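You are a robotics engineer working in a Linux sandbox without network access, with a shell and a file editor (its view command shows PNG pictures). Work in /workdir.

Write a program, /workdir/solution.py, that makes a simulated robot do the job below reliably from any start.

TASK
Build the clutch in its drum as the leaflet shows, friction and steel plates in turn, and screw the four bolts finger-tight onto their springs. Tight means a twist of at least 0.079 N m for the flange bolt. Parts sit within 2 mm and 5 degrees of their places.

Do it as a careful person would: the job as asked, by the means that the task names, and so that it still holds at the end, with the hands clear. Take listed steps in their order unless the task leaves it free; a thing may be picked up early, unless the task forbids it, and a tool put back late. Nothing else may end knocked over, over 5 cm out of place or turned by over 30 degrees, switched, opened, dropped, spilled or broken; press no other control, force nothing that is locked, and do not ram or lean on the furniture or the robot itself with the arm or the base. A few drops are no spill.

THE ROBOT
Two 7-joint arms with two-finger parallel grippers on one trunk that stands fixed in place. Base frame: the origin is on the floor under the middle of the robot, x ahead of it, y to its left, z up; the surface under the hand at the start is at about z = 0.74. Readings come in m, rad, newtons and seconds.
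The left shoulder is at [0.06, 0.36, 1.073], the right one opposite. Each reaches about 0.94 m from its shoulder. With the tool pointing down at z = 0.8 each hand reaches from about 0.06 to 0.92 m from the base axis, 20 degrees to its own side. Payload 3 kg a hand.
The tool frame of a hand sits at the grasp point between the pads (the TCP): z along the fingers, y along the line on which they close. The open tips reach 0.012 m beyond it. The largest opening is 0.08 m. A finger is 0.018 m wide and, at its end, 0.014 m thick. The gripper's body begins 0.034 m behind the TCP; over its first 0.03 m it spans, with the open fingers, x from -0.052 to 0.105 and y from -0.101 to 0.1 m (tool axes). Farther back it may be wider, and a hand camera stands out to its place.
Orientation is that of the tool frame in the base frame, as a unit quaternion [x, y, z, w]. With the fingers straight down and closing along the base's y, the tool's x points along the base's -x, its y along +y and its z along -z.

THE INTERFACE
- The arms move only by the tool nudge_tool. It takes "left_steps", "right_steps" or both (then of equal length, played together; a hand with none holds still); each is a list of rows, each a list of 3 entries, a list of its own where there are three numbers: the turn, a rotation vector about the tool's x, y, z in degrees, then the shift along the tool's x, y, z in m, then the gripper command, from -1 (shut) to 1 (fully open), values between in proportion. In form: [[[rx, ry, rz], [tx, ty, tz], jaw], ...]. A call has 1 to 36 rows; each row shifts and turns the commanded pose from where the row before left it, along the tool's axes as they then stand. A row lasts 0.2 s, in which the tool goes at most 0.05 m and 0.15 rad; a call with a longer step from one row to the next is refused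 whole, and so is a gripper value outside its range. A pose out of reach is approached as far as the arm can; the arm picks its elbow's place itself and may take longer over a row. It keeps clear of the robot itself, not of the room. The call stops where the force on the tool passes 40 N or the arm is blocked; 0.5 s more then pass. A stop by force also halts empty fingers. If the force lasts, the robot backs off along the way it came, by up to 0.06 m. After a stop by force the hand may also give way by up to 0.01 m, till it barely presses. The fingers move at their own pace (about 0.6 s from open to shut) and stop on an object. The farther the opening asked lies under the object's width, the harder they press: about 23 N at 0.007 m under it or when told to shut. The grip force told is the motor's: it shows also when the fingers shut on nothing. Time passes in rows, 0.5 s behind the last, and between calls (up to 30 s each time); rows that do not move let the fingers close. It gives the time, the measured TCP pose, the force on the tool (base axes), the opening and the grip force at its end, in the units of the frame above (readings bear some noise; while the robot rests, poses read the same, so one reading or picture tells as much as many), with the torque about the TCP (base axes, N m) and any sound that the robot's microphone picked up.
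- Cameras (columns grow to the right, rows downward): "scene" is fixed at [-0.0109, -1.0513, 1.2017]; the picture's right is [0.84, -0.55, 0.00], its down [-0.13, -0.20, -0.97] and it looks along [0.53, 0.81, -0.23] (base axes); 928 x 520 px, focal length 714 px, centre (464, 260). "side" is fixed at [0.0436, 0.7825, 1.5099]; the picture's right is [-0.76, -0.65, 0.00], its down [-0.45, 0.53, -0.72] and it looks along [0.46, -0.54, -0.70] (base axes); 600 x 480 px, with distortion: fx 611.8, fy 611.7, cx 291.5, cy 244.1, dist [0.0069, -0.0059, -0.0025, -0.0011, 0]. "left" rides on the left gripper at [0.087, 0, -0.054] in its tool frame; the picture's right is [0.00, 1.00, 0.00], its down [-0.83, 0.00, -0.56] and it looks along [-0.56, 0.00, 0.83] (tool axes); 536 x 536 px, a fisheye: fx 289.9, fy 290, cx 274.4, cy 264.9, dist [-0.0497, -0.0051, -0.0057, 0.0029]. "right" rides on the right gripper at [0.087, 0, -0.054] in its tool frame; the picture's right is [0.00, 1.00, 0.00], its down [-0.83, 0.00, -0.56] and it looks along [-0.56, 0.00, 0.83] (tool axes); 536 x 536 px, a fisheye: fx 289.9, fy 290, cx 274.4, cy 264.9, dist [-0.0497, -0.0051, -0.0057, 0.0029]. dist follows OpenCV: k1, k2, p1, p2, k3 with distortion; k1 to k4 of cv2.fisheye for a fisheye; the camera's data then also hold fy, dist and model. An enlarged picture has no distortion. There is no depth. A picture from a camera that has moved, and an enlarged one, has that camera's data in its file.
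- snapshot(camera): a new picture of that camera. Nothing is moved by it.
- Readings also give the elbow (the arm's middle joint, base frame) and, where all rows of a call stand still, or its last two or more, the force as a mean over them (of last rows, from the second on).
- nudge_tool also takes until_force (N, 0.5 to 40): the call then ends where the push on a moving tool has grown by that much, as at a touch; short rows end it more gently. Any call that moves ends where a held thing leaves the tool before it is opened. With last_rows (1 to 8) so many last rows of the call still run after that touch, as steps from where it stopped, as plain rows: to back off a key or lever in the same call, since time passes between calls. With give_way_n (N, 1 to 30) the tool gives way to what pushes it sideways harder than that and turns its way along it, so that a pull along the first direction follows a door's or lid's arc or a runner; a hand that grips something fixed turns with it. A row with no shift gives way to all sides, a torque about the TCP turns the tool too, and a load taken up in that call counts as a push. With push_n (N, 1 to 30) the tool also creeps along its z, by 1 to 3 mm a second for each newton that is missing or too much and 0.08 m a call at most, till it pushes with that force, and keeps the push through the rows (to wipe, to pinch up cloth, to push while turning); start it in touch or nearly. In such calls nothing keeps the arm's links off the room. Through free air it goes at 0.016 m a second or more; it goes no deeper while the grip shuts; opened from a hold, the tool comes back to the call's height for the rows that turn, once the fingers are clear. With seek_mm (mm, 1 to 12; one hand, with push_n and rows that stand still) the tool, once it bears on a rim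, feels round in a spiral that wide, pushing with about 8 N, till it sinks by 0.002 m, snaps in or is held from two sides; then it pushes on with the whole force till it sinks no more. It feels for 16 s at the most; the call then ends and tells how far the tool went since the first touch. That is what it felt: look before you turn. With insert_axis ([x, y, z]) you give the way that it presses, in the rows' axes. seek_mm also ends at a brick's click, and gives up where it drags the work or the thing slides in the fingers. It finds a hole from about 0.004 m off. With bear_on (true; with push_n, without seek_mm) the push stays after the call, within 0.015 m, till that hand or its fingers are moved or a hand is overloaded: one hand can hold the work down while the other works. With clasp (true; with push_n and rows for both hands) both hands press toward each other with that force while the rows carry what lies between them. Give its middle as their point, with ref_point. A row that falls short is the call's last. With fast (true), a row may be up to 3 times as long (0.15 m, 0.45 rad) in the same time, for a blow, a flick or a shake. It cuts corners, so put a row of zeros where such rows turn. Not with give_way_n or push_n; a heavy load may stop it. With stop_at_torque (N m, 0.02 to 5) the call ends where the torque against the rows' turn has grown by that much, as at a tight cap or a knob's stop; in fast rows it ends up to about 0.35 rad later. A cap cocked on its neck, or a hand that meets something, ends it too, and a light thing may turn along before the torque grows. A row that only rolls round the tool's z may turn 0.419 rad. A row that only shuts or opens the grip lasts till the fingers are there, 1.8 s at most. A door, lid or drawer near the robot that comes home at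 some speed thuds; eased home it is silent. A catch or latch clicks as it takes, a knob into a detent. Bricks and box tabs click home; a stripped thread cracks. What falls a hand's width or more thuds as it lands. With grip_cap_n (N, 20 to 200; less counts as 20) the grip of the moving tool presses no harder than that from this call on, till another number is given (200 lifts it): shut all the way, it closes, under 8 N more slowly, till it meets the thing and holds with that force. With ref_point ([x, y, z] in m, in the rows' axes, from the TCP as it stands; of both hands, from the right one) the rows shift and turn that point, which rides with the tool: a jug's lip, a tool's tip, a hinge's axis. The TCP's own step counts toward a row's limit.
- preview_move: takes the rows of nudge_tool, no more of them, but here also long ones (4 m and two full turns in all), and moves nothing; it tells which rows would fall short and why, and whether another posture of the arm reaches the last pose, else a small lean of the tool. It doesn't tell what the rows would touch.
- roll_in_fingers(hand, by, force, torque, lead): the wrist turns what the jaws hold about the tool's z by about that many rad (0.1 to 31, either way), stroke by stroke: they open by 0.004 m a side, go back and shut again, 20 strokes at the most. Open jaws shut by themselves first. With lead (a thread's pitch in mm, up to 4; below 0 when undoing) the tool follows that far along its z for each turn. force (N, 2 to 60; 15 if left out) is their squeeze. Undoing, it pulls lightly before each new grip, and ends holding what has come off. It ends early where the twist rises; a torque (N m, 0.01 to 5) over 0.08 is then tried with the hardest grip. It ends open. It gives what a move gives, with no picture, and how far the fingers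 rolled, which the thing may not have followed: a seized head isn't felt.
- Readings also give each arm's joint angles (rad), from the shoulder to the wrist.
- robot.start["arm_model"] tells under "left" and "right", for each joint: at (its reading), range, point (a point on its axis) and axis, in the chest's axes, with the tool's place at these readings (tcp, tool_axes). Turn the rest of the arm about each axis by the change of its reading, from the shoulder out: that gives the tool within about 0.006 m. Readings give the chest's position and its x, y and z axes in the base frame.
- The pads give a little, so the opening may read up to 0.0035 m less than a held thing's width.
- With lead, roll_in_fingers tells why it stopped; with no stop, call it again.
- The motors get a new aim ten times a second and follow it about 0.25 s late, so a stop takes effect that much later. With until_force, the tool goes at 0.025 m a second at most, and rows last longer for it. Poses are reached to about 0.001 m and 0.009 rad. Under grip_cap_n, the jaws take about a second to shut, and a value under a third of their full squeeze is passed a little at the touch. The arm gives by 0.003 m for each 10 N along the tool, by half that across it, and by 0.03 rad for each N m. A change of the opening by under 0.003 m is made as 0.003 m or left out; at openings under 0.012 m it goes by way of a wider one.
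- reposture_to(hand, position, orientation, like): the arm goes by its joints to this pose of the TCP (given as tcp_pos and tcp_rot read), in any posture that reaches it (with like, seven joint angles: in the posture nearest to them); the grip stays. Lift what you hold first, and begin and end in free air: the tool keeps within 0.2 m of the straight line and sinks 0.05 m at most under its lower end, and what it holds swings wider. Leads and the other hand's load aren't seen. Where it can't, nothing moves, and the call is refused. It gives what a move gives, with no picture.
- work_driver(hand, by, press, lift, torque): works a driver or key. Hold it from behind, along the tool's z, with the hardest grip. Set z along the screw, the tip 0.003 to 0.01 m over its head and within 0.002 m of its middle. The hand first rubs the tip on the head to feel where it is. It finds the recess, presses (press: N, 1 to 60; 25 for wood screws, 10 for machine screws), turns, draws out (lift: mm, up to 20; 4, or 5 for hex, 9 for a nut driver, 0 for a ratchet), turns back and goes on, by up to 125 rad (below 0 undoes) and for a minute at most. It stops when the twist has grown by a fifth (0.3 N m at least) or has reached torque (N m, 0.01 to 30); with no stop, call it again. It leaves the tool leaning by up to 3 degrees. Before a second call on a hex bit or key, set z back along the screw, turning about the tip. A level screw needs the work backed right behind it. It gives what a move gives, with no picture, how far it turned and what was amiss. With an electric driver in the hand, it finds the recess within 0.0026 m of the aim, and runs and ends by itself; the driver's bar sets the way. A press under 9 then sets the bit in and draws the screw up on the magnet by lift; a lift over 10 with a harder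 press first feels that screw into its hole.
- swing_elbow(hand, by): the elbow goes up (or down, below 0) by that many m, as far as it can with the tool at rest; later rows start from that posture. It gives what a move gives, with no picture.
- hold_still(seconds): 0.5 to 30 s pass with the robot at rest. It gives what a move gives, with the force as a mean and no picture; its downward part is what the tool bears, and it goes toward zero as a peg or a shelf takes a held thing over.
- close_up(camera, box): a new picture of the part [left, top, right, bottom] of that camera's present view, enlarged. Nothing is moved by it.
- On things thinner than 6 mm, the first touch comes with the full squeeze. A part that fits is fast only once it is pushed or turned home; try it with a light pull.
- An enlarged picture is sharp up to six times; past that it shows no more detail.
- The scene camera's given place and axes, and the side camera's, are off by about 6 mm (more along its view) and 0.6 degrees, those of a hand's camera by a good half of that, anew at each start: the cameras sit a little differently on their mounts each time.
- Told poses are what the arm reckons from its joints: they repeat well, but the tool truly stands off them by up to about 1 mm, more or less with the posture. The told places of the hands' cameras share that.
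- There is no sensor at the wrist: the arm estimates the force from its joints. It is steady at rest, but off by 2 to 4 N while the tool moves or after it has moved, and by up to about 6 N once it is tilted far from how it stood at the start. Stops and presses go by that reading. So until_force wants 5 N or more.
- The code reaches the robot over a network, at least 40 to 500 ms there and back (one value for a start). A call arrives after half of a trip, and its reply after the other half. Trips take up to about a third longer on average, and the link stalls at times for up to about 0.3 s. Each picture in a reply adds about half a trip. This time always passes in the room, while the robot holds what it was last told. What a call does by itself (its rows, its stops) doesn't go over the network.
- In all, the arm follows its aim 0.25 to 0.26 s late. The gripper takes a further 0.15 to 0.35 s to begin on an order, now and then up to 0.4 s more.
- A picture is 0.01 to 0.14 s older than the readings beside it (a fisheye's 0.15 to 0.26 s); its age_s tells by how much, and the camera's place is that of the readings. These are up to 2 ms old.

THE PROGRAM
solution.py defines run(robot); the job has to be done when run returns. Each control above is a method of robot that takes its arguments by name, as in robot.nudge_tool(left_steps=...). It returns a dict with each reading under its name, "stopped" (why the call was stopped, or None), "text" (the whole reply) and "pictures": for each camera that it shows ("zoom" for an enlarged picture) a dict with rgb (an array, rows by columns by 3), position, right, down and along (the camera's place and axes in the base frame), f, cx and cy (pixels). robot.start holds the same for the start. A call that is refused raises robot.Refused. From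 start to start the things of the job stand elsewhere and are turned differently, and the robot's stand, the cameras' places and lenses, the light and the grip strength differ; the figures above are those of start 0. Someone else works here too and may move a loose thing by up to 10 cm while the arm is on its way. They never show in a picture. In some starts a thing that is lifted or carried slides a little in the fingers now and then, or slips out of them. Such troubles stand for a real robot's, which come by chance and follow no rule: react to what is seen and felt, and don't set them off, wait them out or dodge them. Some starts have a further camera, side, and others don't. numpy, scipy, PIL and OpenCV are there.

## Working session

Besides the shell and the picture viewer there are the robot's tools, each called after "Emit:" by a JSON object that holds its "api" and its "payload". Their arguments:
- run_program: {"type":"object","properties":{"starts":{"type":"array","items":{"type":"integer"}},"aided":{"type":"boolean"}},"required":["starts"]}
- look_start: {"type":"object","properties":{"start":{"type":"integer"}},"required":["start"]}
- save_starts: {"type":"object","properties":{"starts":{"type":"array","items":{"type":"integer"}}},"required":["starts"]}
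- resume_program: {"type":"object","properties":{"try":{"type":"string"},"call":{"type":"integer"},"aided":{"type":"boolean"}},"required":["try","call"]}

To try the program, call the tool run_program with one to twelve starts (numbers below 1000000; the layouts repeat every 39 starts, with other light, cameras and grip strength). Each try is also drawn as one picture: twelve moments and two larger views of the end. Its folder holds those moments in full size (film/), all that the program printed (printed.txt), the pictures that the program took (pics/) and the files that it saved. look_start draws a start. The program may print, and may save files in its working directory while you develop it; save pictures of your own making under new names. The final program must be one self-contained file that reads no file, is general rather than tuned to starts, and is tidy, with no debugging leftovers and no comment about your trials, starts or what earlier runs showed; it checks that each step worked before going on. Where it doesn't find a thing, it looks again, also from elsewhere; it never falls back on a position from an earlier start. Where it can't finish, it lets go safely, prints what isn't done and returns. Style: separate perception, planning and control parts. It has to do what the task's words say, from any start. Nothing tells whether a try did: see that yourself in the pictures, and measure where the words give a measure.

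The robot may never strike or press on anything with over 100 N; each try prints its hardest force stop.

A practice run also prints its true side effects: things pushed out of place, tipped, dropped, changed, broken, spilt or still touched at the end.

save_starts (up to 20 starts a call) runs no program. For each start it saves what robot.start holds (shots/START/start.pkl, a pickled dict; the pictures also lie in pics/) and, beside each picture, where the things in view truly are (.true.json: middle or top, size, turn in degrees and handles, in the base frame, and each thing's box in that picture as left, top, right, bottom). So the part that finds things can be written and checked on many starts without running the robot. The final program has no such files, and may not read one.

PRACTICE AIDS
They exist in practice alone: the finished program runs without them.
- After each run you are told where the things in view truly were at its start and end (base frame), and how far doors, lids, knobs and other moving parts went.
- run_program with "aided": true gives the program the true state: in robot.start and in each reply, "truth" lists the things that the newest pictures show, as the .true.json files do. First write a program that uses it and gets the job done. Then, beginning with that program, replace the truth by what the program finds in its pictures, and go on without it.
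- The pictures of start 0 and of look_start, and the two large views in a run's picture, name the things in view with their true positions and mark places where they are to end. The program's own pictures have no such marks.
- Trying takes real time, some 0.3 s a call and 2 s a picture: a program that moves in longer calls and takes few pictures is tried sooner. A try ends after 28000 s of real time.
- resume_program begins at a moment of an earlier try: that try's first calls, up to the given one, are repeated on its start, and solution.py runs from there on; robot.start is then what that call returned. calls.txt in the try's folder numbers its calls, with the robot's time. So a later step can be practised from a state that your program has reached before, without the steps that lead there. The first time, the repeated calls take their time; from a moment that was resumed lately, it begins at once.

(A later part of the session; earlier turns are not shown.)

```bash
cd /workdir; cat src/e_planning.py src/f_control.py
```

```text
# ======================================================================================
# Planning: where the parts belong, how they can be gripped, and where the hands can go
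# ======================================================================================

# Heights over the drum's foot: where a part is lined up, where it is let go, and how far short of that it may stop.
Fitting = collections.namedtuple("Fitting", "hover release short")
FITTINGS = {HUB: Fitting(72, 33.1, 2), FRICTION: Fitting(87, 69, 2), STEEL: Fitting(87, 69.5, 2),
            PIN: Fitting(64, 50.6, 3), COVER: Fitting(86, 54.2, 3), SPRING: Fitting(87, 63.8, 6), BOLT: Fitting(95, 77.2, 1.5)}
STACK_FOOT, PLATE_PITCH, BOLT_HOME = 37.3, {FRICTION: 2.9, STEEL: 1.7}, 71.3

Grasp = collections.namedtuple("Grasp", "cost tool width firm press", defaults=(True, 0))
Transfer = collections.namedtuple("Transfer", "cost side thing grasp start goal to_seat", defaults=6 * [None])


def built_in(shape, seat, scene):
    """The next part of that shape as it sits in the end, once it has been let go over that seat."""
    height = BOLT_HOME if shape is BOLT else FITTINGS[shape].release
    if shape in PLATE_PITCH:
        height = STACK_FOOT + sum(PLATE_PITCH.get(thing.shape, 0) for thing in scene.built)
    return Thing(shape, scene.drum.pose @ at_height(seat, height), seat=at_height(seat, height))


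def seats(shape, built):
    """Where the fingers may put the next part of that shape, in the drum's frame. Bolts go in crosswise."""
    if shape not in (SPRING, BOLT):
        return [shift(FITTINGS[shape].release * Z)]
    taken = [place(thing.seat) * (1, 1, 0) for thing in built if thing.shape is shape]
    free = [post for post in POSTS if all(length(post - other) > 5 for other in taken)]
    return [shift(post + FITTINGS[shape].release * Z) for post in ([-taken[0]] if shape is BOLT and len(taken) == 1 else free)]


def pinch(lowest, pitch, aside=0.0, reach=0.0, roll=0.0):
    """A tool pose in a part's frame: the pads come down to `lowest`, and their middle is `aside` off the grip line."""
    middle = lowest + 8 * np.cos(np.radians(pitch)) + 9 * abs(np.sin(np.radians(pitch)))
    return shift((aside, reach, middle)) @ DOWN @ turn((roll, pitch, 0)) @ shift((8 - TIP) * Z)


def stem_grasps(width, foot, top, needed, depths):
    """Grips on a round or six-sided stretch of a small part, of which the pads should cover the needed length."""
    heights, found = span(foot, top, 0.25), []
    for lowest, pitch, aside in itertools.product(depths, spread(90, 5), spread(8, 2)):
        tool = pinch(lowest, pitch, aside)
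        x, _, z = carry(inverse(tool), heights[:, None] * Z).T
        covered = np.clip(np.min([9 - abs(x), TIP - z, z + 5], axis=0) / 3, 0, 1).mean() * (top - foot) / needed
        if covered > 0.45:
            cost = abs(pitch) / 12 + abs(aside) / 5 + abs(lowest - depths[0]) / 4 + 8 * max(0, 1 - covered)
            found.append(Grasp(cost, tool, width))
    return found


def flange_grasps(width, height):
    return [Grasp(10 - depth / 2 + abs(aside) / 4, shift(height * Z) @ DOWN @ turn(pitch * Y) @ shift((aside, 0, depth - TIP)), width)
            for pitch in spread(150, 10) for depth in (4, 5.5, 7) for aside in spread(5, 2.5)]


@functools.cache
def grasps(shape):
    """The ways to grip a shape, the surest first. Each holds for every turn in which the shape looks alike."""
    if shape in PLATE_PITCH:
        reach, width = (52.5, 17.5) if shape is FRICTION else (47.4, 13.2)
        found = [Grasp(cost + abs(roll) / 2 + abs(pitch) / 3, pinch(lowest, pitch, 0, reach, roll) @ way, width, press=2 * (lowest > 0))
                 for lowest, cost in ((-2.5, 0), (-1, 3), (0.6, 12)) for roll in (0, -6, 6) for pitch in spread(30, 10)
                 for way in spun(np.eye(4), 360, 180) if lowest < -2 or not (pitch or roll)]
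    elif shape is HUB:
        found = [Grasp(abs(pitch) / 6, turn(45 * Z) @ pinch(29.8, pitch), 64.4) for pitch in spread(21, 7)]
    elif shape is COVER:
        found = [Grasp(abs(pitch) / 10, pinch(14.8, pitch), 22.9) for pitch in spread(42, 7)]
    elif shape is PIN:
        found = stem_grasps(7.9, 9.1, 24, 8, (13, 10, 17)) + flange_grasps(18, 8)
    elif shape is BOLT:
        found = stem_grasps(12, 19.85, 27.85, 5.5, (20.5, 22.5)) + flange_grasps(19, 19)
    else:
        found = stem_grasps(16.4, 0, 26, 9, (15, 19, 11, 7, 3))
    return sorted(found, key=lambda grasp: grasp.cost)


def grabs(thing):
    """Rough grips on a small thing that lies awkwardly. It may turn as the fingers close."""
    skin, found = carry(thing.pose, thing.shape.skin[::7]), []
    for yaw, pitch, aside, depth in itertools.product(range(0, 360, 10), spread(45, 15), spread(9, 3), (1, 3, 5)):
        tool = hand_pose(skin.mean(0), yaw, pitch) @ shift((aside, 0, depth - TIP))
        x, y, z = carry(inverse(tool), skin).T
        low, high = np.sort(y[(abs(x) < 9) & (z < TIP)])[[0, -1]]
        cost = 16 + abs(pitch) / 15 + abs(aside) / 2 - depth + (high - low) / 4
        found.append(Grasp(cost, inverse(thing.pose) @ tool @ shift((low + high) / 2 * Y), high - low, False))
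    return sorted(found, key=lambda grasp: grasp.cost)


def alike_poses(shape, pose, step):
    """All poses in which the shape offers the same hold to the fingers."""
    if shape.small and lean(pose) > 10:
        pose = pose @ turn(bearing(pose[2, :2]) * Z)
    ends = [pose]
    if shape in (SPRING, FRICTION, STEEL):
        ends = [end for end in (pose, pose @ shift(shape.height * Z) @ DOWN) if lean(end) < 125]
    return [way for end in ends for way in spun(end, 360, step if shape.small else shape.period)]


def way_in(part, tool):
    """The direction in which the open fingers can leave a part, or come to it."""
    way = Z + 0.5 * axis(part)
    return unit(way - tool[:3, 1] * (way @ tool[:3, 1]))


def free_spots(relief, radius):
    """A few open places on the table that both hands reach."""
    spots = grid(20, 100, 180, 0) + (480, 0, relief.level + 1)
    room = sum(relief.depth(spots[:, None] + tube_skin(0, 0, 0, radius + more, 0, 0, 8)) < 0 for more in (15, 40, 70, 110))
    merit, found = np.where(room > 0, room - length(spots[:, :2] - (480, 0), axis=1) / 300, 0), []
    while merit.max() > 0 and len(found) < 3:
        found.append(spots[merit.argmax()] - Z)
        merit[length(spots - found[-1], axis=1) < 70] = 0
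    return found


def rests(thing, scene, relief, attitude):
    """Poses in which a thing can be set down in that attitude, to be gripped anew. Plates go on empty rails."""
    shape = thing.shape
    if shape in PLATE_PITCH:
        empty = [rails.pose for rails in scene.rails if relief.depth(carry(raised(rails.pose, 2), shape.skin[::5]), 2) < 0]
        return [end for pose in sorted(empty, key=lambda pose: length(place(pose)[:2] * (1, 2)))[:1]
                if length(place(pose) - thing.middle) > 10 for end in alike_poses(shape, pose, 0)]
    corners = carry(attitude, shape.hull)
    attitude = shift(-np.r_[corners[:, :2].mean(0), corners[:, 2].min()]) @ attitude
    return [way @ attitude for spot in free_spots(relief, shape.radius) for way in spun(shift(spot), 360, 30)]


def hand_pose(point, yaw, pitch=0.0):
    return shift(point) @ turn(yaw * Z) @ DOWN @ turn(pitch * Y)


class Reach:
    """What one arm can reach, and its straight ways between poses."""

    UPPER_ARM, FOREARM, STRETCH, WRIST_BACK, WRIST_ASIDE, ROLL = 326.6, 392.8, 719.4, 206.8, 88.0, 160.0
    BALL = unit(box_skin((-1, -1, -1), (1, 1, 1), 0.4))

    def __init__(self, start, side):
        self.shoulder = 1000 * np.add(start["chest position"], start["arm_model"][side]["point"][0])
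        self.side, self.outward = side, 1 if side == "left" else -1

    def middle_yaw(self, point):
        """The yaw of the hand at which the last joint stands in the middle of its range."""
        return bearing(point - self.shoulder) - 45 * self.outward

    def yaw(self, tool):
        middle = self.middle_yaw(place(tool))
        return middle + wrap(heading(tool @ DOWN) - middle)

    def wrist(self, tool):
        """The point where forearm and wrist meet, and the way to it from the tool's axis."""
        centre = place(tool) - self.WRIST_BACK * axis(tool)
        inward = unit(np.cross(axis(tool), np.cross(self.shoulder - centre, axis(tool))))
        return centre + self.WRIST_ASIDE * inward, inward

    def skin(self, tool, opening):
        """Points on the fingers, the hand and the wrist."""
        joint, inward = self.wrist(tool)
        across = 75 * np.cross(inward, axis(tool))
        return np.vstack([carry(tool, finger_skin(round(opening))), carry(tool, HAND_SKIN),
                          joint + 70 * self.BALL, joint + across + 50 * self.BALL, joint - across + 50 * self.BALL])

    def bend(self, tool):
        """By how much the hand is bent in from the forearm when the elbow is up. Below 0 the wrist may flip over."""
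        outward = unit((place(tool) - self.shoulder) * (1, 1, 0))
        tilt = np.arctan2((axis(tool) * outward).sum(-1), -tool[..., 2, 2])
        ahead = ((place(tool) - self.shoulder) * outward).sum(-1) - self.WRIST_BACK * np.sin(tilt) - self.WRIST_ASIDE * np.cos(tilt)
        above = tool[..., 2, 3] - self.shoulder[2] - self.WRIST_BACK * tool[..., 2, 2] - self.WRIST_ASIDE * np.sin(tilt)
        away = np.hypot(ahead, above)
        fold = np.arccos(np.clip((self.FOREARM ** 2 + away ** 2 - self.UPPER_ARM ** 2) / (2 * self.FOREARM * away), -1, 1))
        return 77.9 + np.degrees(np.arctan2(above, ahead) - fold - tilt)

    def strain(self, tool):
        """Near 0 where the arm is at ease, more towards its limits, and infinite beyond them."""
        tilt, spare = lean(tool @ DOWN), self.STRETCH - length(self.wrist(tool)[0] - self.shoulder, axis=-1)
        roll, bend = abs(self.yaw(tool) - self.middle_yaw(place(tool))) + tilt / 3, self.bend(tool)
        return np.where((spare < 3) | (roll > self.ROLL) | (tilt > 64) | (bend < 0), np.inf,
                        25 / np.maximum(3, spare) + np.maximum(0, roll - 120) / 30 + (tilt / 40) ** 2 + np.maximum(0, 15 - bend) / 6)

    def upright(self, point, yaw):
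        """The hand with the middle of its pads at the point, leaning no more than it must to reach there."""
        outward = unit((point - self.shoulder) * (1, 1, 0))
        poses = [shift(point) @ turn(tilt * np.cross(outward, Z)) @ hand_pose((TIP - 4) * Z, yaw) for tilt in range(12)]
        return next((pose for pose in poses if length(self.wrist(pose)[0] - self.shoulder) < self.STRETCH - 6), poses[-1])

    def glide(self, start, goal, pace=1.0):
        """Poses for the rows of a straight move that starts and ends softly."""
        ends = [np.r_[place(tool), rotation_of(swing(-Z, axis(tool))), self.yaw(tool)] for tool in (start, goal)]
        change = ends[1] - ends[0]
        count = int(max(length(change[:3]) / 30, (length(change[3:6]) + abs(change[6])) / 5.2) / pace) + 1
        shares = (1 - np.cos(np.pi * np.arange(1, count + 1) / count)) / 2
        return [shift(at[:3]) @ turn(at[3:6]) @ turn(at[6] * Z) @ DOWN for at in ends[0] + shares[:, None] * change]


class Planner:
    """Chooses poses and ways for one arm among the things on the table."""

    CROWDING = {8: 0, 5: 0.3, 3: 1, 2: 2, 1: 4, 0: 8, -1: np.inf}

    def __init__(self, reach, relief, tried=()):
        self.reach, self.relief, self.tried = reach, relief, tried

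    def crowding(self, tool, opening):
        """0 with room all round the hand, more the tighter it gets, and infinite if it hits something."""
        if self.relief.depth(carry(tool, finger_skin(round(opening))), 0) > 0:
            return np.inf
        return self.CROWDING[self.relief.clearance(self.reach.skin(tool, opening))]

    def opening(self, tool, width):
        """How far to open the fingers round something of that width."""
        return min((width + more for more in (14, 10, 7, 5)), key=lambda opening: self.crowding(tool, opening) - opening / 10)

    def awkwardness(self, thing, tools):
        """What speaks against gripping a thing in these poses, apart from the room round it."""
        slope = abs(tools[:, 2, 1])
        cost = self.reach.strain(tools) + np.where(thing.shape.small & (slope > 0.36), np.inf, 6 * slope) + abs(self.reach.yaw(tools)) / 300
        if thing.shape is BOLT:
            cost += abs(wrap(bearing(tools[:, :3, 1] @ thing.pose[:3, :3]), 60)) / 12
        for other in self.tried:
            cost += 4 * (length(place(tools - other), axis=1) < 6) * (length((tools - other)[:, :3, :3], axis=(1, 2)) < 0.5)
        return cost

    def roomiest(self, parts, grasp, costs, limit):
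        """Among the poses of a part, the one whose cost and crowding are least, if that is under the limit."""
        best = np.inf, None
        for index in np.argsort(costs):
            if costs[index] >= limit:
                break
            part, crowding = parts[index], 0
            for way in (0, 8, 16, 25) if lean(part) > 5 else (0,):
                if costs[index] + crowding < limit:
                    tool = shift(way * way_in(part, part @ grasp.tool)) @ part @ grasp.tool
                    crowding = max(crowding, self.crowding(tool, grasp.width + 5))
            if costs[index] + crowding < limit:
                limit = costs[index] + crowding
                best = limit, part
        return best

    def transfer(self, thing, options, starts, ends, detours, best):
        """The best way to take a thing to one of the ends in one grip, if that beats the best so far."""
        for grasp in options:
            cost = grasp.cost + 2 * (self.reach.side == "right")
            if cost + 1 >= best.cost or len(ends) == 0:
                break
            picks = self.awkwardness(thing, starts @ grasp.tool)
            puts = detours + self.reach.strain(ends @ grasp.tool) + abs(self.reach.yaw(ends @ grasp.tool)) / 120
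            pick, start = self.roomiest(starts, grasp, cost + picks + puts.min(), best.cost)
            if start is not None:
                total, goal = self.roomiest(ends, grasp, pick - puts.min() + puts, best.cost)
                if goal is not None:
                    best = Transfer(total, self.reach.side, thing, grasp, start, goal)
        return best

    def refuge(self, thing, hold, scene):
        """Where to put a held thing that cannot go on: a plate goes back, anything else into the open."""
        ends = [] if thing.shape in PLATE_PITCH else rests(thing, scene, self.relief, thing.pose)
        return min(ends, key=lambda end: self.reach.strain(end @ inverse(hold)) + self.crowding(raised(end, 5) @ inverse(hold), 40),
                   default=thing.pose)

    def viewpoints(self, points, distance, yaw, asides):
        """The cost of looking at the points, and the hand poses side by side that show them best."""
        def cost(tool):
            sight = unit(place(tool @ CAMERA_MOUNT) - points)
            hidden = self.relief.depth(points[:, None] + sight[:, None] * np.arange(12, 110, 2)[:, None], 1) > 0
            poor_sight = 12 * hidden.mean() + 15 * max(0, sight[:, 2].mean() - 0.92)
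            return self.crowding(raised(tool, -15), 80) + 2 * self.reach.strain(tool) + poor_sight + abs(self.reach.yaw(tool) - yaw) / 150

        back = shift(-place(CAMERA_MOUNT) - distance * axis(turn(-17 * Y)))
        rows = [[hand_pose(points.mean(0), yaw + more, pitch) @ back @ shift(aside * Y) for aside in asides]
                for more in range(-180, 180, 30) for pitch in (0, 15, -15, -30)]
        return min(((np.mean([cost(tool) for tool in row]), row) for row in rows), key=lambda option: option[0])

    def route(self, start, goal, opening, load):
        """Corners of a way up, over and down to the goal that keeps the hand and its load above everything."""
        def at(tool, height):
            return raised(tool, max(0, height - tool[2, 3]))

        options = []
        for inward in (0, 90, 180):
            corners = [start] + [shift(-inward * X) @ end for end in (start, goal) if inward] + [goal]
            tools = [start] + [tool for a, b in zip(corners, corners[1:]) for tool in self.reach.glide(a, b, 0.4)]
            height = 18 + max(tool[2, 3] + self.relief.depth(np.vstack([self.reach.skin(tool, opening), carry(tool, load)]))
                              for tool in tools)
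            overreach = sum(np.isinf(self.reach.strain(at(tool, height))) for tool in tools)
            options.append((height + inward / 2 + 50 * overreach, [at(corner, height) for corner in corners] + [goal]))
        return min(options, key=lambda option: option[0])[1]


def plan_transfer(things, scene, reaches, tried, to_seat=True):
    """The best next move of any of the things: into its seat, or else to a place where it can be gripped better."""
    best = Transfer(np.inf)
    for thing in things:
        shape, relief = thing.shape, scene.relief(thing)
        aims = [(0, end) for seat in seats(shape, scene.built) * to_seat for end in alike_poses(shape, scene.drum.pose @ seat, 15)]
        aims += [(7, end) for end in rests(thing, scene, relief, np.eye(4))]
        aims += [(slant / 3 - 2 * end[0, 2], end) for slant in shape.resting_leans if slant < lean(thing.pose) + 30
                 for attitude in spun(turn(slant * Y), 360, 180) for end in rests(thing, scene, relief, attitude)]
        detours, ends = (np.array([aim[k] for aim in aims]) for k in (0, 1))
        planners = [Planner(reach, relief, tried) for reach in reaches]
        for planner in planners:
            best = planner.transfer(thing, grasps(shape), np.array(alike_poses(shape, thing.pose, 10)), ends, detours, best)
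        in_the_open = relief.depth(grid(5, 40, 40, 0) + (*thing.middle[:2], relief.level + 1)) < 0
        for planner in planners if shape.small and best.cost > (60 if in_the_open else 30) else ():
            ends = np.reshape(rests(thing, scene, relief, thing.pose), (-1, 4, 4))
            best = planner.transfer(thing, grabs(thing), thing.pose[None], ends, 12 - 2 * ends[:, 0, 2], best)
    return best._replace(to_seat=scene.on_drum(place(best.goal))) if best.thing else None


def plan_next(things, scene, reaches, tried):
    """The next move towards fitting one of the things. If none can be gripped, a neighbour is to be moved away."""
    def urgency(thing):
        """What lies on the drum goes first, then stray plates, and lying springs, which need the room between the posts."""
        stray = thing.shape in PLATE_PITCH and all(length(thing.middle - place(rails.pose)) > 15 for rails in scene.rails)
        return 2 * scene.on_drum(thing.middle, thing.shape.radius) + (stray or thing.shape is SPRING and lean(thing.pose) > 45)

    things = sorted(things, key=lambda thing: (-urgency(thing), lean(thing.pose) > 10, length(thing.middle - reaches[0].shoulder)))
    plans = (plan_transfer(list(group), scene, reaches, tried) for _, group in itertools.groupby(things, urgency))
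    distances = {other: min(length(other.middle - thing.middle) - thing.shape.radius for thing in things) - other.shape.radius
                 for other in scene.loose if other not in things}
    clearings = (plan_transfer([other], scene, reaches, tried, to_seat=False)
                 for other in sorted(distances, key=distances.get) if distances[other] < 60)
    return next(filter(None, itertools.chain(plans, clearings)), None)


def plan_ahead(scene, reaches, tried):
    """A move that takes a small part away from the drum before the growing clutch shuts it in."""
    later = copy.copy(scene)
    later.built = list(scene.built)
    for index, shape in list(enumerate(ORDER))[len(scene.built):]:
        for thing in scene.loose if shape.small and shape not in ORDER[index + 1:] else ():
            if thing.shape is shape and scene.on_drum(thing.middle, 100):
                later.loose = [thing]
                cost = (plan_transfer([thing], later, reaches, tried) or Transfer(np.inf)).cost
                move = cost > 16 and plan_transfer([thing], scene, reaches, tried, to_seat=False)
                if move and move.cost < cost - 3:
                    return move
        later.built.append(built_in(shape, seats(shape, later.built)[0], later))
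    return None


# ======================================================================================
# Control: moving an arm, gripping, and taking pictures with its camera
# ======================================================================================

class Setback(Exception):
    """A step did not work out; the scene has to be looked at again."""


class Arm:
    def __init__(self, robot, side):
        self.robot, self.side = robot, side
        self.reach = Reach(robot.start, side)
        self.lens = robot.start["pictures"][side]
        self.mount, self.untwisted, self.table_colour = CAMERA_MOUNT, False, None
        self.reading = robot.start
        self.opening, self.cramped = 80.0, False

    def call(self, control, **arguments):
        try:
            return getattr(self.robot, control)(**arguments)
        except self.robot.Refused as refusal:
            raise Setback(f"{control} was refused: {refusal}") from refusal

    def read(self, name):
        return np.array(self.reading[f"{self.side}_{name}"])

    @property
    def pose(self):
        pose = shift(1000 * self.read("tcp_pos"))
        pose[:3, :3] = Rotation.from_quat(self.read("tcp_rot")).as_matrix()
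        return pose

    @property
    def gap(self):
        return 1000 * float(self.read("finger_gap"))

    def rows(self, poses):
        steps = [inverse(a) @ b for a, b in zip([self.pose] + poses, poses)]
        return [[rotation_of(step).tolist(), (place(step) / 1000).tolist(), self.opening / 40 - 1] for step in steps]

    def follow(self, poses, **options):
        """Goes through the poses, one to a row; gives the reason for a stop, if there was one."""
        rows = self.rows(poses)
        for first in range(0, len(rows), 36):
            self.reading = self.call("nudge_tool", **{f"{self.side}_steps": rows[first:first + 36]}, **options)
            if "left the tool" in (self.reading["stopped"] or ""):
                raise Setback(f"a part slipped out of the {self.side} hand")
            if self.reading["stopped"]:
                return self.reading["stopped"]
        return None

    def move(self, *goals, pace=1.0):
        poses = [pose for a, b in zip((self.pose,) + goals, goals) for pose in self.reach.glide(a, b, pace)]
        stop = self.follow(poses + 2 * poses[-1:])
        miss = inverse(goals[-1]) @ self.pose
        if stop or length(place(miss)) > 12 or length(rotation_of(miss)) > 5:
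            self.cramped = "force" not in (stop or "")
            raise Setback(f"the {self.side} arm did not arrive: {stop or 'it fell short'}")

    def unwind(self, height):
        """Takes the hand up to that height, and the arm back to the posture it started in."""
        self.follow(self.reach.glide(self.pose, at_height(self.pose, max(height, self.pose[2, 3])), 0.5))
        position, orientation, joints = (list(self.robot.start[f"{self.side}_{name}"]) for name in ("tcp_pos", "tcp_rot", "joint angles"))
        self.cramped = False
        self.reading = self.call("reposture_to", hand=self.side, position=position, orientation=orientation, like=joints)

    def feel_to(self, goal, force=7):
        """Goes slowly towards the goal, and stops at a touch."""
        self.follow(self.reach.glide(self.pose, goal, 0.12), until_force=force)

    def seek(self, radius):
        """Lets the held part feel for its hole, straight down."""
        self.follow([self.pose] * 3, push_n=8, seek_mm=radius, insert_axis=(-self.pose[2, :3]).tolist())

    def screw(self, torque, pitch):
        """Turns a bolt with the fingers for a while; gives the turns made, and the twist that stopped them."""
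        self.reading = self.call("roll_in_fingers", hand=self.side, by=31, force=40, torque=torque, lead=pitch)
        self.opening, stop = self.gap, self.reading["stopped"] or ""
        if "nothing" in stop or "force" in stop:
            raise Setback("the fingers lost the bolt")
        slip = re.search(r"at about ([\d.]+) N m", stop)
        return self.reading.get("fingers rolled", 0) / (2 * np.pi), float(slip[1]) if slip else torque * ("torque asked" in stop)

    def trim(self, goal, tolerance=0.25):
        """Works the hand onto the goal with a dying wobble, which overcomes the friction in the joints."""
        wobble = [shift((1 - k / 9) * polar(1.8, 120 * k, (-1) ** k)) for k in range(10)]
        for _ in range(3):
            miss = inverse(goal) @ self.pose
            if length(place(miss)) < tolerance and length(rotation_of(miss)) < 2 * tolerance:
                return
            self.follow([step @ goal for step in wobble] + [goal] * 2)

    def set_opening(self, opening):
        self.opening = float(np.clip(opening, 0, 80))
        self.follow([self.pose] * 3)

    def holds_something(self):
        self.set_opening(0)
        return self.gap > 1.2

    def lens_pixels(self, points):
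        seen = carry(inverse(self.pose @ self.mount), points)
        off_axis = np.arctan2(length(seen[:, :2], axis=1), seen[:, 2])
        bent = off_axis * np.polyval(np.r_[self.lens["dist"][::-1], 1], off_axis ** 2)
        return unit(seen[:, :2]) * bent[:, None] * self.lens["f"] + (self.lens["cx"], self.lens["cy"])

    def look(self, points):
        """An enlarged view that takes in the points."""
        pixels = self.lens_pixels(points).clip(8, np.array(self.lens["rgb"].shape[1::-1]) - 9)
        box = np.r_[pixels.min(0) - 4, pixels.max(0) + 4].round().astype(int).tolist()
        picture = self.call("close_up", camera=self.side, box=box)["pictures"]["zoom"]
        tool = self.pose
        axes = np.c_[picture["right"], picture["down"], picture["along"]]
        tool[:3, :3] = Rotation.from_matrix(axes @ CAMERA_MOUNT[:3, :3].T).as_matrix()
        return View(picture, tool, self.mount, self.gap, self.table_colour)

    def calibrate(self):
        self.mount, views = CAMERA_MOUNT, []
        for opening in (30, 80):
            self.set_opening(opening)
            for finger in np.split(finger_edges(self.gap)[:, :3], 2):
                views.append(self.look(carry(self.pose, (finger[:, None] + grid(7, 7, 7, 7)).reshape(-1, 3))))
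        self.mount, support = find_mount(views)
        return support
```

```bash
cd /workdir; cat src/g_job.py
```

```text
class Hands:
    """Both arms, and their ways among the things on the table."""

    def __init__(self, robot, scene):
        self.left, self.right = self.arms = Arm(robot, "left"), Arm(robot, "right")
        self.reaches, self.scene = [arm.reach for arm in self.arms], scene

    def planner(self, arm, but=None):
        return Planner(arm.reach, self.scene.relief(but))

    def travel(self, arm, goal, load=None):
        bulk = carry(load.hold, load.shape.skin[::20]) if load else np.zeros((0, 3))
        arm.move(*self.planner(arm).route(arm.pose, goal, max(arm.opening, arm.gap), bulk), pace=0.7 if load else 1.0)

    def park(self, arm):
        berth = hand_pose((620, 560 * arm.reach.outward, self.scene.level + 310), 0)
        if length(place(berth) - place(arm.pose)) > 20:
            self.travel(arm, berth)

    def make_room_for(self, arm):
        self.park(self.right if arm is self.left else self.left)


# ======================================================================================
# The job: looking about
# ======================================================================================

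class Lookout:
    """Takes the cameras where they see well, and keeps the scene up to date."""

    def __init__(self, hands):
        self.hands, self.scene = hands, hands.scene

    def overhead_view(self, arm, middle, aside):
        """A view straight down on a strip of the table."""
        level, tiles = self.scene.level, []
        eye = np.array([600, middle + aside, level + 390])
        if arm.table_colour is None:
            arm.move(hand_pose(eye, 0) @ shift(-place(arm.mount)))
            arm.calibrate()
        arm.opening = 80
        for rows, pitch in (((865,), 0), ((635, 405), 24)):
            self.hands.travel(arm, hand_pose(eye, 0, pitch) @ shift(-place(arm.mount)))
            tiles += [arm.look(grid(1, 1, 1, 0) * (120, 132, 0) + (x, middle + y, level)) for x in rows for y in (-127, 127)]
        view = overhead(tiles, np.array([290, middle - 255]), np.array([980, middle + 255]), level, 1.7)
        arm.table_colour = view.table_colour = table_colour_in(view)
        return view

    def close_views(self, thing, margin, arm=None, yaw=0.0, pair=False):
        """Views of a thing by that arm, or by the other if it sees far better. A small thing is seen from two places."""
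        framed = thing.outline(margin)
        distance = 130 + 1.1 * length(framed - thing.middle, axis=1).max()
        points = carry(thing.pose, thing.shape.skin[::len(thing.shape.skin) // 60])
        relief, asides = self.scene.relief(thing), (-48, 48) if pair or thing.shape.small else (0,)
        options = [(*Planner(one.reach, relief).viewpoints(points, distance, yaw, asides), one) for one in self.hands.arms]
        cost, poses, arm = min(options, key=lambda option: option[0] + 3 * (option[2] is not (arm or self.hands.left)))
        if np.isinf(cost):
            raise Setback(f"no hand can look at the {thing.shape.name}")
        self.hands.make_room_for(arm)
        views = []
        for pose in sorted(poses, key=lambda pose: length(place(pose) - place(arm.pose))):
            self.hands.travel(arm, pose)
            if arm.opening < 80:
                arm.set_opening(80)
            views.append(arm.look(framed))
        return views

    def untwist(self, arm, thing):
        if not arm.untwisted:
            arm.mount = turn(-find_twist(thing, self.close_views(thing, 10, arm, pair=True)) * Z) @ arm.mount
            arm.untwisted = True

    def inspect(self, thing, arm=None, yaw=0.0):
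        """Corrects a loose thing's pose from close views, and tells whether it is there."""
        views = self.close_views(thing, 16, arm, yaw, pair=lean(thing.pose) > 3)
        found = recognise(thing, views, neighbours(self.scene.things(thing), thing.middle))
        if found.support > 0.45:
            thing.pose, thing.support = found.pose, found.support
        return found.support > 0.45

    def look_into_drum(self, part, attempt):
        """The part that is in that place or hangs above it, if there is one. Each attempt looks from another side."""
        views = self.close_views(part, 16, yaw=wrap(70 * attempt, 200), pair=True)
        return find_in_drum(part, views, [self.scene.drum] + self.scene.built)

    def survey(self, attempt):
        """Finds anew what lies on the table, and looks again from elsewhere while something that matters is missing."""
        scene = self.scene
        remembered, scene.loose = scene.loose, []
        for aside in np.roll((0, 90, -90), attempt):
            self.search(aside, remembered)
            if scene.next_shape() not in scene.missing() and (scene.built or not scene.missing()):
                break
        if not scene.drum:
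            raise Setback("the drum is not in view")

    def search(self, aside, remembered):
        scene, (left, right) = self.scene, self.hands.arms
        views = [self.overhead_view(left, 520, aside), self.overhead_view(right, -220, aside)]
        self.hands.park(right)
        views.append(self.overhead_view(left, 150, aside))
        if not scene.drum:
            drum = find_drum(views, scene.level)
            if not drum or drum.support < 0.45:
                return
            scene.drum, scene.leaflet = drum, find_leaflet(views, drum)
        self.untwist(left, scene.drum)
        round_drum = self.close_views(scene.drum, 10, yaw=aside, pair=True)
        if not scene.built:
            scene.drum = locate(DRUM, [scene.drum.pose], grid(1, 4, 4, 6), 1, round_drum, (5, 5, 5, 0.001, 0.001, 2))
            scene.level = scene.drum.pose[2, 3] - 0.4
        if not scene.boards:
            scene.boards, scene.pegboards = find_boards(views, scene.level)
        self.take_stock(filter(None, (find_again(thing, views + round_drum, scene.things()) for thing in remembered)))
        self.take_stock([thing for view in views if scene.lacks(small=False)
                         for thing in find_level_parts(view, scene.lacks(small=False), scene.level)])
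        if scene.lacks(small=False):
            spots = [spot for view in views for spot in find_strays(view, scene.level, scene.things())]
            sights = [(self.close_views(Thing(RIM, shift(spot)), 55, yaw=aside, pair=True), spot) for spot in spots]
            self.take_stock([thing for pair, spot in sights + [(round_drum, carry(scene.drum.pose, 80 * Z))]
                             for thing in find_leaning_parts(pair, scene.lacks(small=False), spot)])
        plates = [thing for thing in scene.loose if thing.shape in PLATE_PITCH]
        rails = [find_rails([min(views, key=lambda view: abs(view.camera[1, 3] - thing.pose[1, 3]))], place(thing.pose),
                            scene.level, neighbours(plates, thing.middle))
                 for thing in plates if all(length(thing.middle - place(known.pose)) > 60 for known in scene.rails)]
        scene.rails += [thing for thing in rails if thing.support > 0.4]
        if plates:
            self.untwist(right, min(plates, key=lambda thing: length(thing.middle - right.reach.shoulder)))
        small, ground = scene.lacks(small=True), scene.relief()
        self.take_stock([thing for view in views + round_drum if small for thing in find_small_parts(view, small, ground, scene.things())])

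    def take_stock(self, sightings):
        """Enters the best sightings as loose parts, as many as are missing; doubtful ones get a close look first."""
        def crowded(thing, room):
            """Whether another part is that near: any small one as seen from above, or a large one of the same shape."""
            return any(length((thing.middle - other.middle) * (1, 1, not thing.shape.small)) < room
                       for other in self.scene.loose + self.scene.built
                       if other is not thing and (other.shape is thing.shape or other.shape.small and thing.shape.small))

        def is_new(thing):
            return not crowded(thing, 10)

        def doubtful(thing):
            return thing.support < (0.62 if thing.shape.small else 0.5) or lean(thing.pose) > 10 or crowded(thing, thing.shape.radius + 18)

        for thing in sorted(sightings, key=lambda thing: doubtful(thing) - thing.support):
            if is_new(thing) and thing.shape in self.scene.missing():
                self.scene.loose.append(thing)
                if doubtful(thing) and not (self.inspect(thing) and is_new(thing)):
                    self.scene.loose.remove(thing)


# ======================================================================================
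# The job: handling the parts
# ======================================================================================

class Load:
    """A part in a hand: its pose in the tool frame, and where it was taken from."""

    def __init__(self, arm, shape, hold, origin):
        self.arm, self.shape, self.hold, self.origin = arm, shape, hold, origin

    @property
    def thing(self):
        return Thing(self.shape, self.arm.pose @ self.hold)

    def tool_for(self, pose):
        return pose @ inverse(self.hold)

    def check(self):
        """Corrects the pose in the hand by what the camera sees."""
        view = self.arm.look(self.thing.outline(9))
        held = recognise_held(self.shape, self.hold, view)
        if held.support < 0.4:
            raise Setback(f"the {self.shape.name} is not in the hand as it should be")
        seen = inverse(view.tool) @ held.pose
        self.hold = seen @ turn(-heading(inverse(self.hold) @ seen) * Z) if self.shape.small else seen


class Fitter:
    """Grips parts, carries them, and puts them in."""

    FINGER_TIGHT, THREAD_PITCH, HEAD = 0.079, 1.0, 24.6

    def __init__(self, hands):
        self.hands, self.scene, self.load = hands, hands.scene, None

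    def pick(self, arm, move):
        """Grips and lifts a thing, after a last look at it."""
        thing, grasp, tool = move.thing, move.grasp, move.start @ move.grasp.tool
        self.hands.make_room_for(arm)
        arm.opening = self.hands.planner(arm, thing).opening(tool, grasp.width)
        back = shift(25 * way_in(move.start, tool))
        self.hands.travel(arm, back @ tool)
        offset = find_offset(thing, arm.look(thing.outline(10)), neighbours(self.scene.things(thing), thing.middle))
        if offset is None:
            raise Setback(f"the {thing.shape.name} has moved")
        start, tool = offset @ move.start, offset @ tool
        arm.trim(back @ tool, 0.4)
        arm.feel_to(tool)
        if length(place(arm.pose) - place(tool)) > 2.5:
            raise Setback(f"the fingers met something on their way to the {thing.shape.name}")
        if grasp.press:
            arm.move(raised(arm.pose, -grasp.press), pace=0.02)
        if not arm.holds_something() or grasp.firm and not -3.5 < arm.gap - grasp.width < 2.2:
            raise Setback(f"the fingers did not close on the {thing.shape.name}")
        hold = inverse(arm.pose) @ start
        self.load = Load(arm, thing.shape, shift(-carry(hold, place(grasp.tool))[1] * Y) @ hold, start)
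        self.scene.loose.remove(thing)
        arm.move(raised(arm.pose, 30), pace=0.3)

    def set_down(self, goal, firm):
        """Lowers the load till it touches, and lets go of it. A firmly held one is set straight first."""
        load, arm = self.load, self.load.arm
        self.hands.travel(arm, load.tool_for(raised(goal, 25)), load)
        if firm:
            load.check()
            arm.move(load.tool_for(raised(goal, 10)), pace=0.5)
            arm.trim(load.tool_for(raised(goal, 10)))
        arm.feel_to(load.tool_for(raised(goal, -0.5 if firm else -3)), 6)
        self.scene.loose.append(load.thing)
        self.let_go(arm, self.scene.loose[-1])

    def let_go(self, arm, thing):
        self.load = None
        arm.set_opening(self.hands.planner(arm, thing).opening(raised(arm.pose, 2), arm.gap + 1))
        arm.move(shift(25 * way_in(thing.pose, arm.pose)) @ arm.pose, pace=0.3)

    def insert(self, seat):
        """Lines the load up over its seat and lowers it as far as the fingers can take it."""
        def strain(end):
            return arm.reach.strain(load.tool_for(self.scene.drum.pose @ end))

        load, arm, fitting = self.load, self.load.arm, FITTINGS[self.load.shape]
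        for _ in range(4):
            self.hands.travel(arm, load.tool_for(self.scene.drum.pose @ at_height(seat, fitting.hover + 4)), load)
            load.check()
            if np.isinf(strain(seat)):
                seat = min(alike_poses(load.shape, seat, 15), key=strain)
                continue
            clutch = find_clutch(self.scene, arm.look(self.scene.drum.outline()), load.thing)
            hover, end = (load.tool_for(clutch @ at_height(seat, height)) for height in (fitting.hover, fitting.release))
            arm.move(hover, pace=0.5)
            arm.trim(hover)
            arm.feel_to(raised(end, 0 if load.shape in PLATE_PITCH else -1))
            if arm.pose[2, 3] > end[2, 3] + fitting.short and load.shape not in PLATE_PITCH:
                arm.seek(3)
            if arm.pose[2, 3] < end[2, 3] + fitting.short:
                if load.shape is STEEL:
                    arm.trim(end)
                return load.thing
            arm.move(at_height(arm.pose, hover[2, 3]), pace=0.3)
        raise Setback(f"the {load.shape.name} does not go into its place")

    def ease_down(self, plate):
        """Strokes a plate that hangs on the hub or the drum down and off its hold."""
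        arm, drum = self.hands.left, self.scene.drum.pose
        high = -unit(axis(plate.pose) * (1, 1, 0))
        tool = min((hand_pose(carry(drum, (HUB_TOP + 0.7 + TIP) * Z), bearing(high) + way) for way in (-90, 90)),
                   key=lambda pose: arm.reach.strain(pose) + abs(arm.reach.yaw(pose)) / 120)
        self.hands.make_room_for(arm)
        self.hands.travel(arm, shift(30 * Z - 2 * high) @ tool)
        arm.set_opening(74)
        for offset in (5 * Z - 2 * high, 2 * high):
            arm.feel_to(shift(offset) @ tool, 6)
        twist = wrap(heading(drum) - heading(plate.pose), plate.shape.period)
        arm.follow([arm.pose @ shift(polar(1.5, 45 * k)) @ turn((3 * np.sin(k / 2) - twist * min(1, k / 8)) * Z) for k in range(25)])
        arm.move(raised(arm.pose, 30), pace=0.3)

    def tighten(self, arm, bolt):
        """Screws a bolt down from straight above, till it has twice withstood well over the twist that is asked."""
        head = carry(bolt.pose, self.HEAD * Z)
        turner = min(self.hands.arms, key=lambda one: length(head - one.reach.shoulder))
        tool = turner.reach.upright(head, turner.reach.yaw(turner.pose))
        miss = inverse(tool) @ arm.pose
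        if length(place(miss)) > 1.5 or lean(miss) > 3.5:
            if self.load:
                self.let_go(arm, bolt)
            self.hands.make_room_for(turner)
            turner.opening = 26
            self.hands.travel(turner, raised(tool, 25))
            turner.trim(raised(tool, 25))
            turner.feel_to(tool)
        self.load, withstood = None, 0
        for _ in range(8):
            turns, twist = turner.screw(1.6 * self.FINGER_TIGHT, self.THREAD_PITCH)
            withstood += twist > 1.25 * self.FINGER_TIGHT
            if withstood == 2:
                break
            head[2] = max(head[2] - turns * self.THREAD_PITCH, self.scene.drum.pose[2, 3] + BOLT_HOME + self.HEAD)
            turner.feel_to(turner.reach.upright(head, turner.reach.yaw(turner.pose)))
        self.let_go(turner, bolt)
        if withstood < 2:
            raise Setback("the bolt did not get tight")

    def free_hands(self):
        """Takes the hands up into free air, and sets down what is still held."""
        if self.load and not self.load.arm.holds_something():
            self.load = None
        load = self.load
        for arm in self.hands.arms:
            if not load or arm is not load.arm:
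                arm.set_opening(max(arm.opening, arm.gap + 6 * (arm.opening == 0)))
            if arm.cramped:
                arm.unwind(self.scene.level + 220)
            elif arm.pose[2, 3] < self.scene.level + 130:
                arm.move(raised(arm.pose, 40), pace=0.3)
        if load:
            self.set_down(self.hands.planner(load.arm).refuge(Thing(load.shape, load.origin), load.hold, self.scene), firm=False)


# ======================================================================================
# The job as a whole
# ======================================================================================

class Job:
    PATIENCE = 8

    def __init__(self, robot):
        self.scene = Scene()
        self.hands = Hands(robot, self.scene)
        self.lookout, self.fitter = Lookout(self.hands), Fitter(self.hands)
        self.setbacks, self.tried_grips, self.pending = 0, [], None

    def make(self, move):
        """Carries a move out, planned anew after a close look at its thing; tells whether it ended in the drum."""
        thing, arm = move.thing, getattr(self.hands, move.side)
        if not self.lookout.inspect(thing, arm, arm.reach.yaw(move.start @ move.grasp.tool)):
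            raise Setback(f"the {thing.shape.name} is no longer where it was")
        move = plan_transfer([thing], self.scene, self.hands.reaches, self.tried_grips, thing.shape is self.scene.next_shape())
        if not move:
            return False
        arm = getattr(self.hands, move.side)
        self.tried_grips.append(move.start @ move.grasp.tool)
        self.fitter.pick(arm, move)
        if not move.to_seat:
            self.fitter.set_down(move.goal, move.grasp.firm)
            return False
        self.pending = built_in(thing.shape, inverse(self.scene.drum.pose) @ move.goal, self.scene)
        finish = self.fitter.tighten if thing.shape is BOLT else self.fitter.let_go
        finish(arm, self.fitter.insert(self.pending.seat))
        return True

    def settle(self, tight):
        """Helps the pending part home if it hangs, and enters it as built in once it is seen in its place."""
        part, scene = self.pending, self.scene
        for attempt in range(4):
            found = self.lookout.look_into_drum(part, self.setbacks + attempt)
            if not found:
                return
            if part.shape is BOLT and not tight and found.pose[2, 3] < scene.level + FITTINGS[BOLT].release + 2:
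                self.fitter.tighten(self.hands.left, found)
                tight = True
            elif length(found.middle - part.middle) < 2.2 and lean(found.pose) < (6 if part.shape.small else 2):
                scene.built.append(part)
                scene.loose, self.pending = [thing for thing in scene.loose if length((thing.middle - part.middle)[:2]) > 10], None
                return
            elif part.shape in PLATE_PITCH and attempt < 3:
                self.fitter.ease_down(found)
            else:
                scene.loose.append(found)
                return

    def drum_is_free(self, shape):
        """Whether a plate that went missing on its way is seen not to lie on the stack."""
        lost = self.pending and shape in PLATE_PITCH and shape in self.scene.missing()
        return not lost or self.lookout.look_into_drum(self.scene.built[-1], self.setbacks)

    def fit_part(self, shape):
        """Brings one part of that shape into the clutch."""
        scene = self.scene
        for _ in range(10):
            things = [thing for thing in scene.loose if thing.shape is shape]
            if not things or not self.drum_is_free(shape):
                raise Setback(f"a {shape.name} is nowhere to be seen")
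            move = shape is HUB and plan_ahead(scene, self.hands.reaches, self.tried_grips)
            move = move or plan_next(things, scene, self.hands.reaches, self.tried_grips)
            if not move:
                break
            if self.make(move):
                self.settle(tight=True)
                if self.pending:
                    raise Setback(f"the {shape.name} does not sit in its place")
                return
        raise Setback(f"the {shape.name} cannot be brought to the drum")

    def next_step(self):
        if self.setbacks:
            self.fitter.free_hands()
        if self.pending:
            self.settle(tight=False)
            if not self.pending:
                return
        if self.setbacks or all(thing.shape is not self.scene.next_shape() for thing in self.scene.loose):
            self.lookout.survey(self.setbacks)
        self.fit_part(self.scene.next_shape())

    def work(self):
        """Builds as much of the clutch as it can; gives the parts that are left."""
        while self.scene.next_shape() and self.setbacks < self.PATIENCE:
            try:
                self.next_step()
                self.setbacks, self.tried_grips = 0, []
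            except Setback as setback:
                print(f"Setback: {setback}.")
                self.setbacks += 1
        for step in [self.fitter.free_hands] + [functools.partial(self.hands.park, arm) for arm in self.hands.arms]:
            with contextlib.suppress(Setback):
                step()
        return ORDER[len(self.scene.built):]


def run(robot):
    left_over = Job(robot).work()
    if left_over:
        print("Not fitted: " + ", ".join(shape.name for shape in left_over) + ".")
    else:
        print("The clutch is built and its four bolts are tight.")
```

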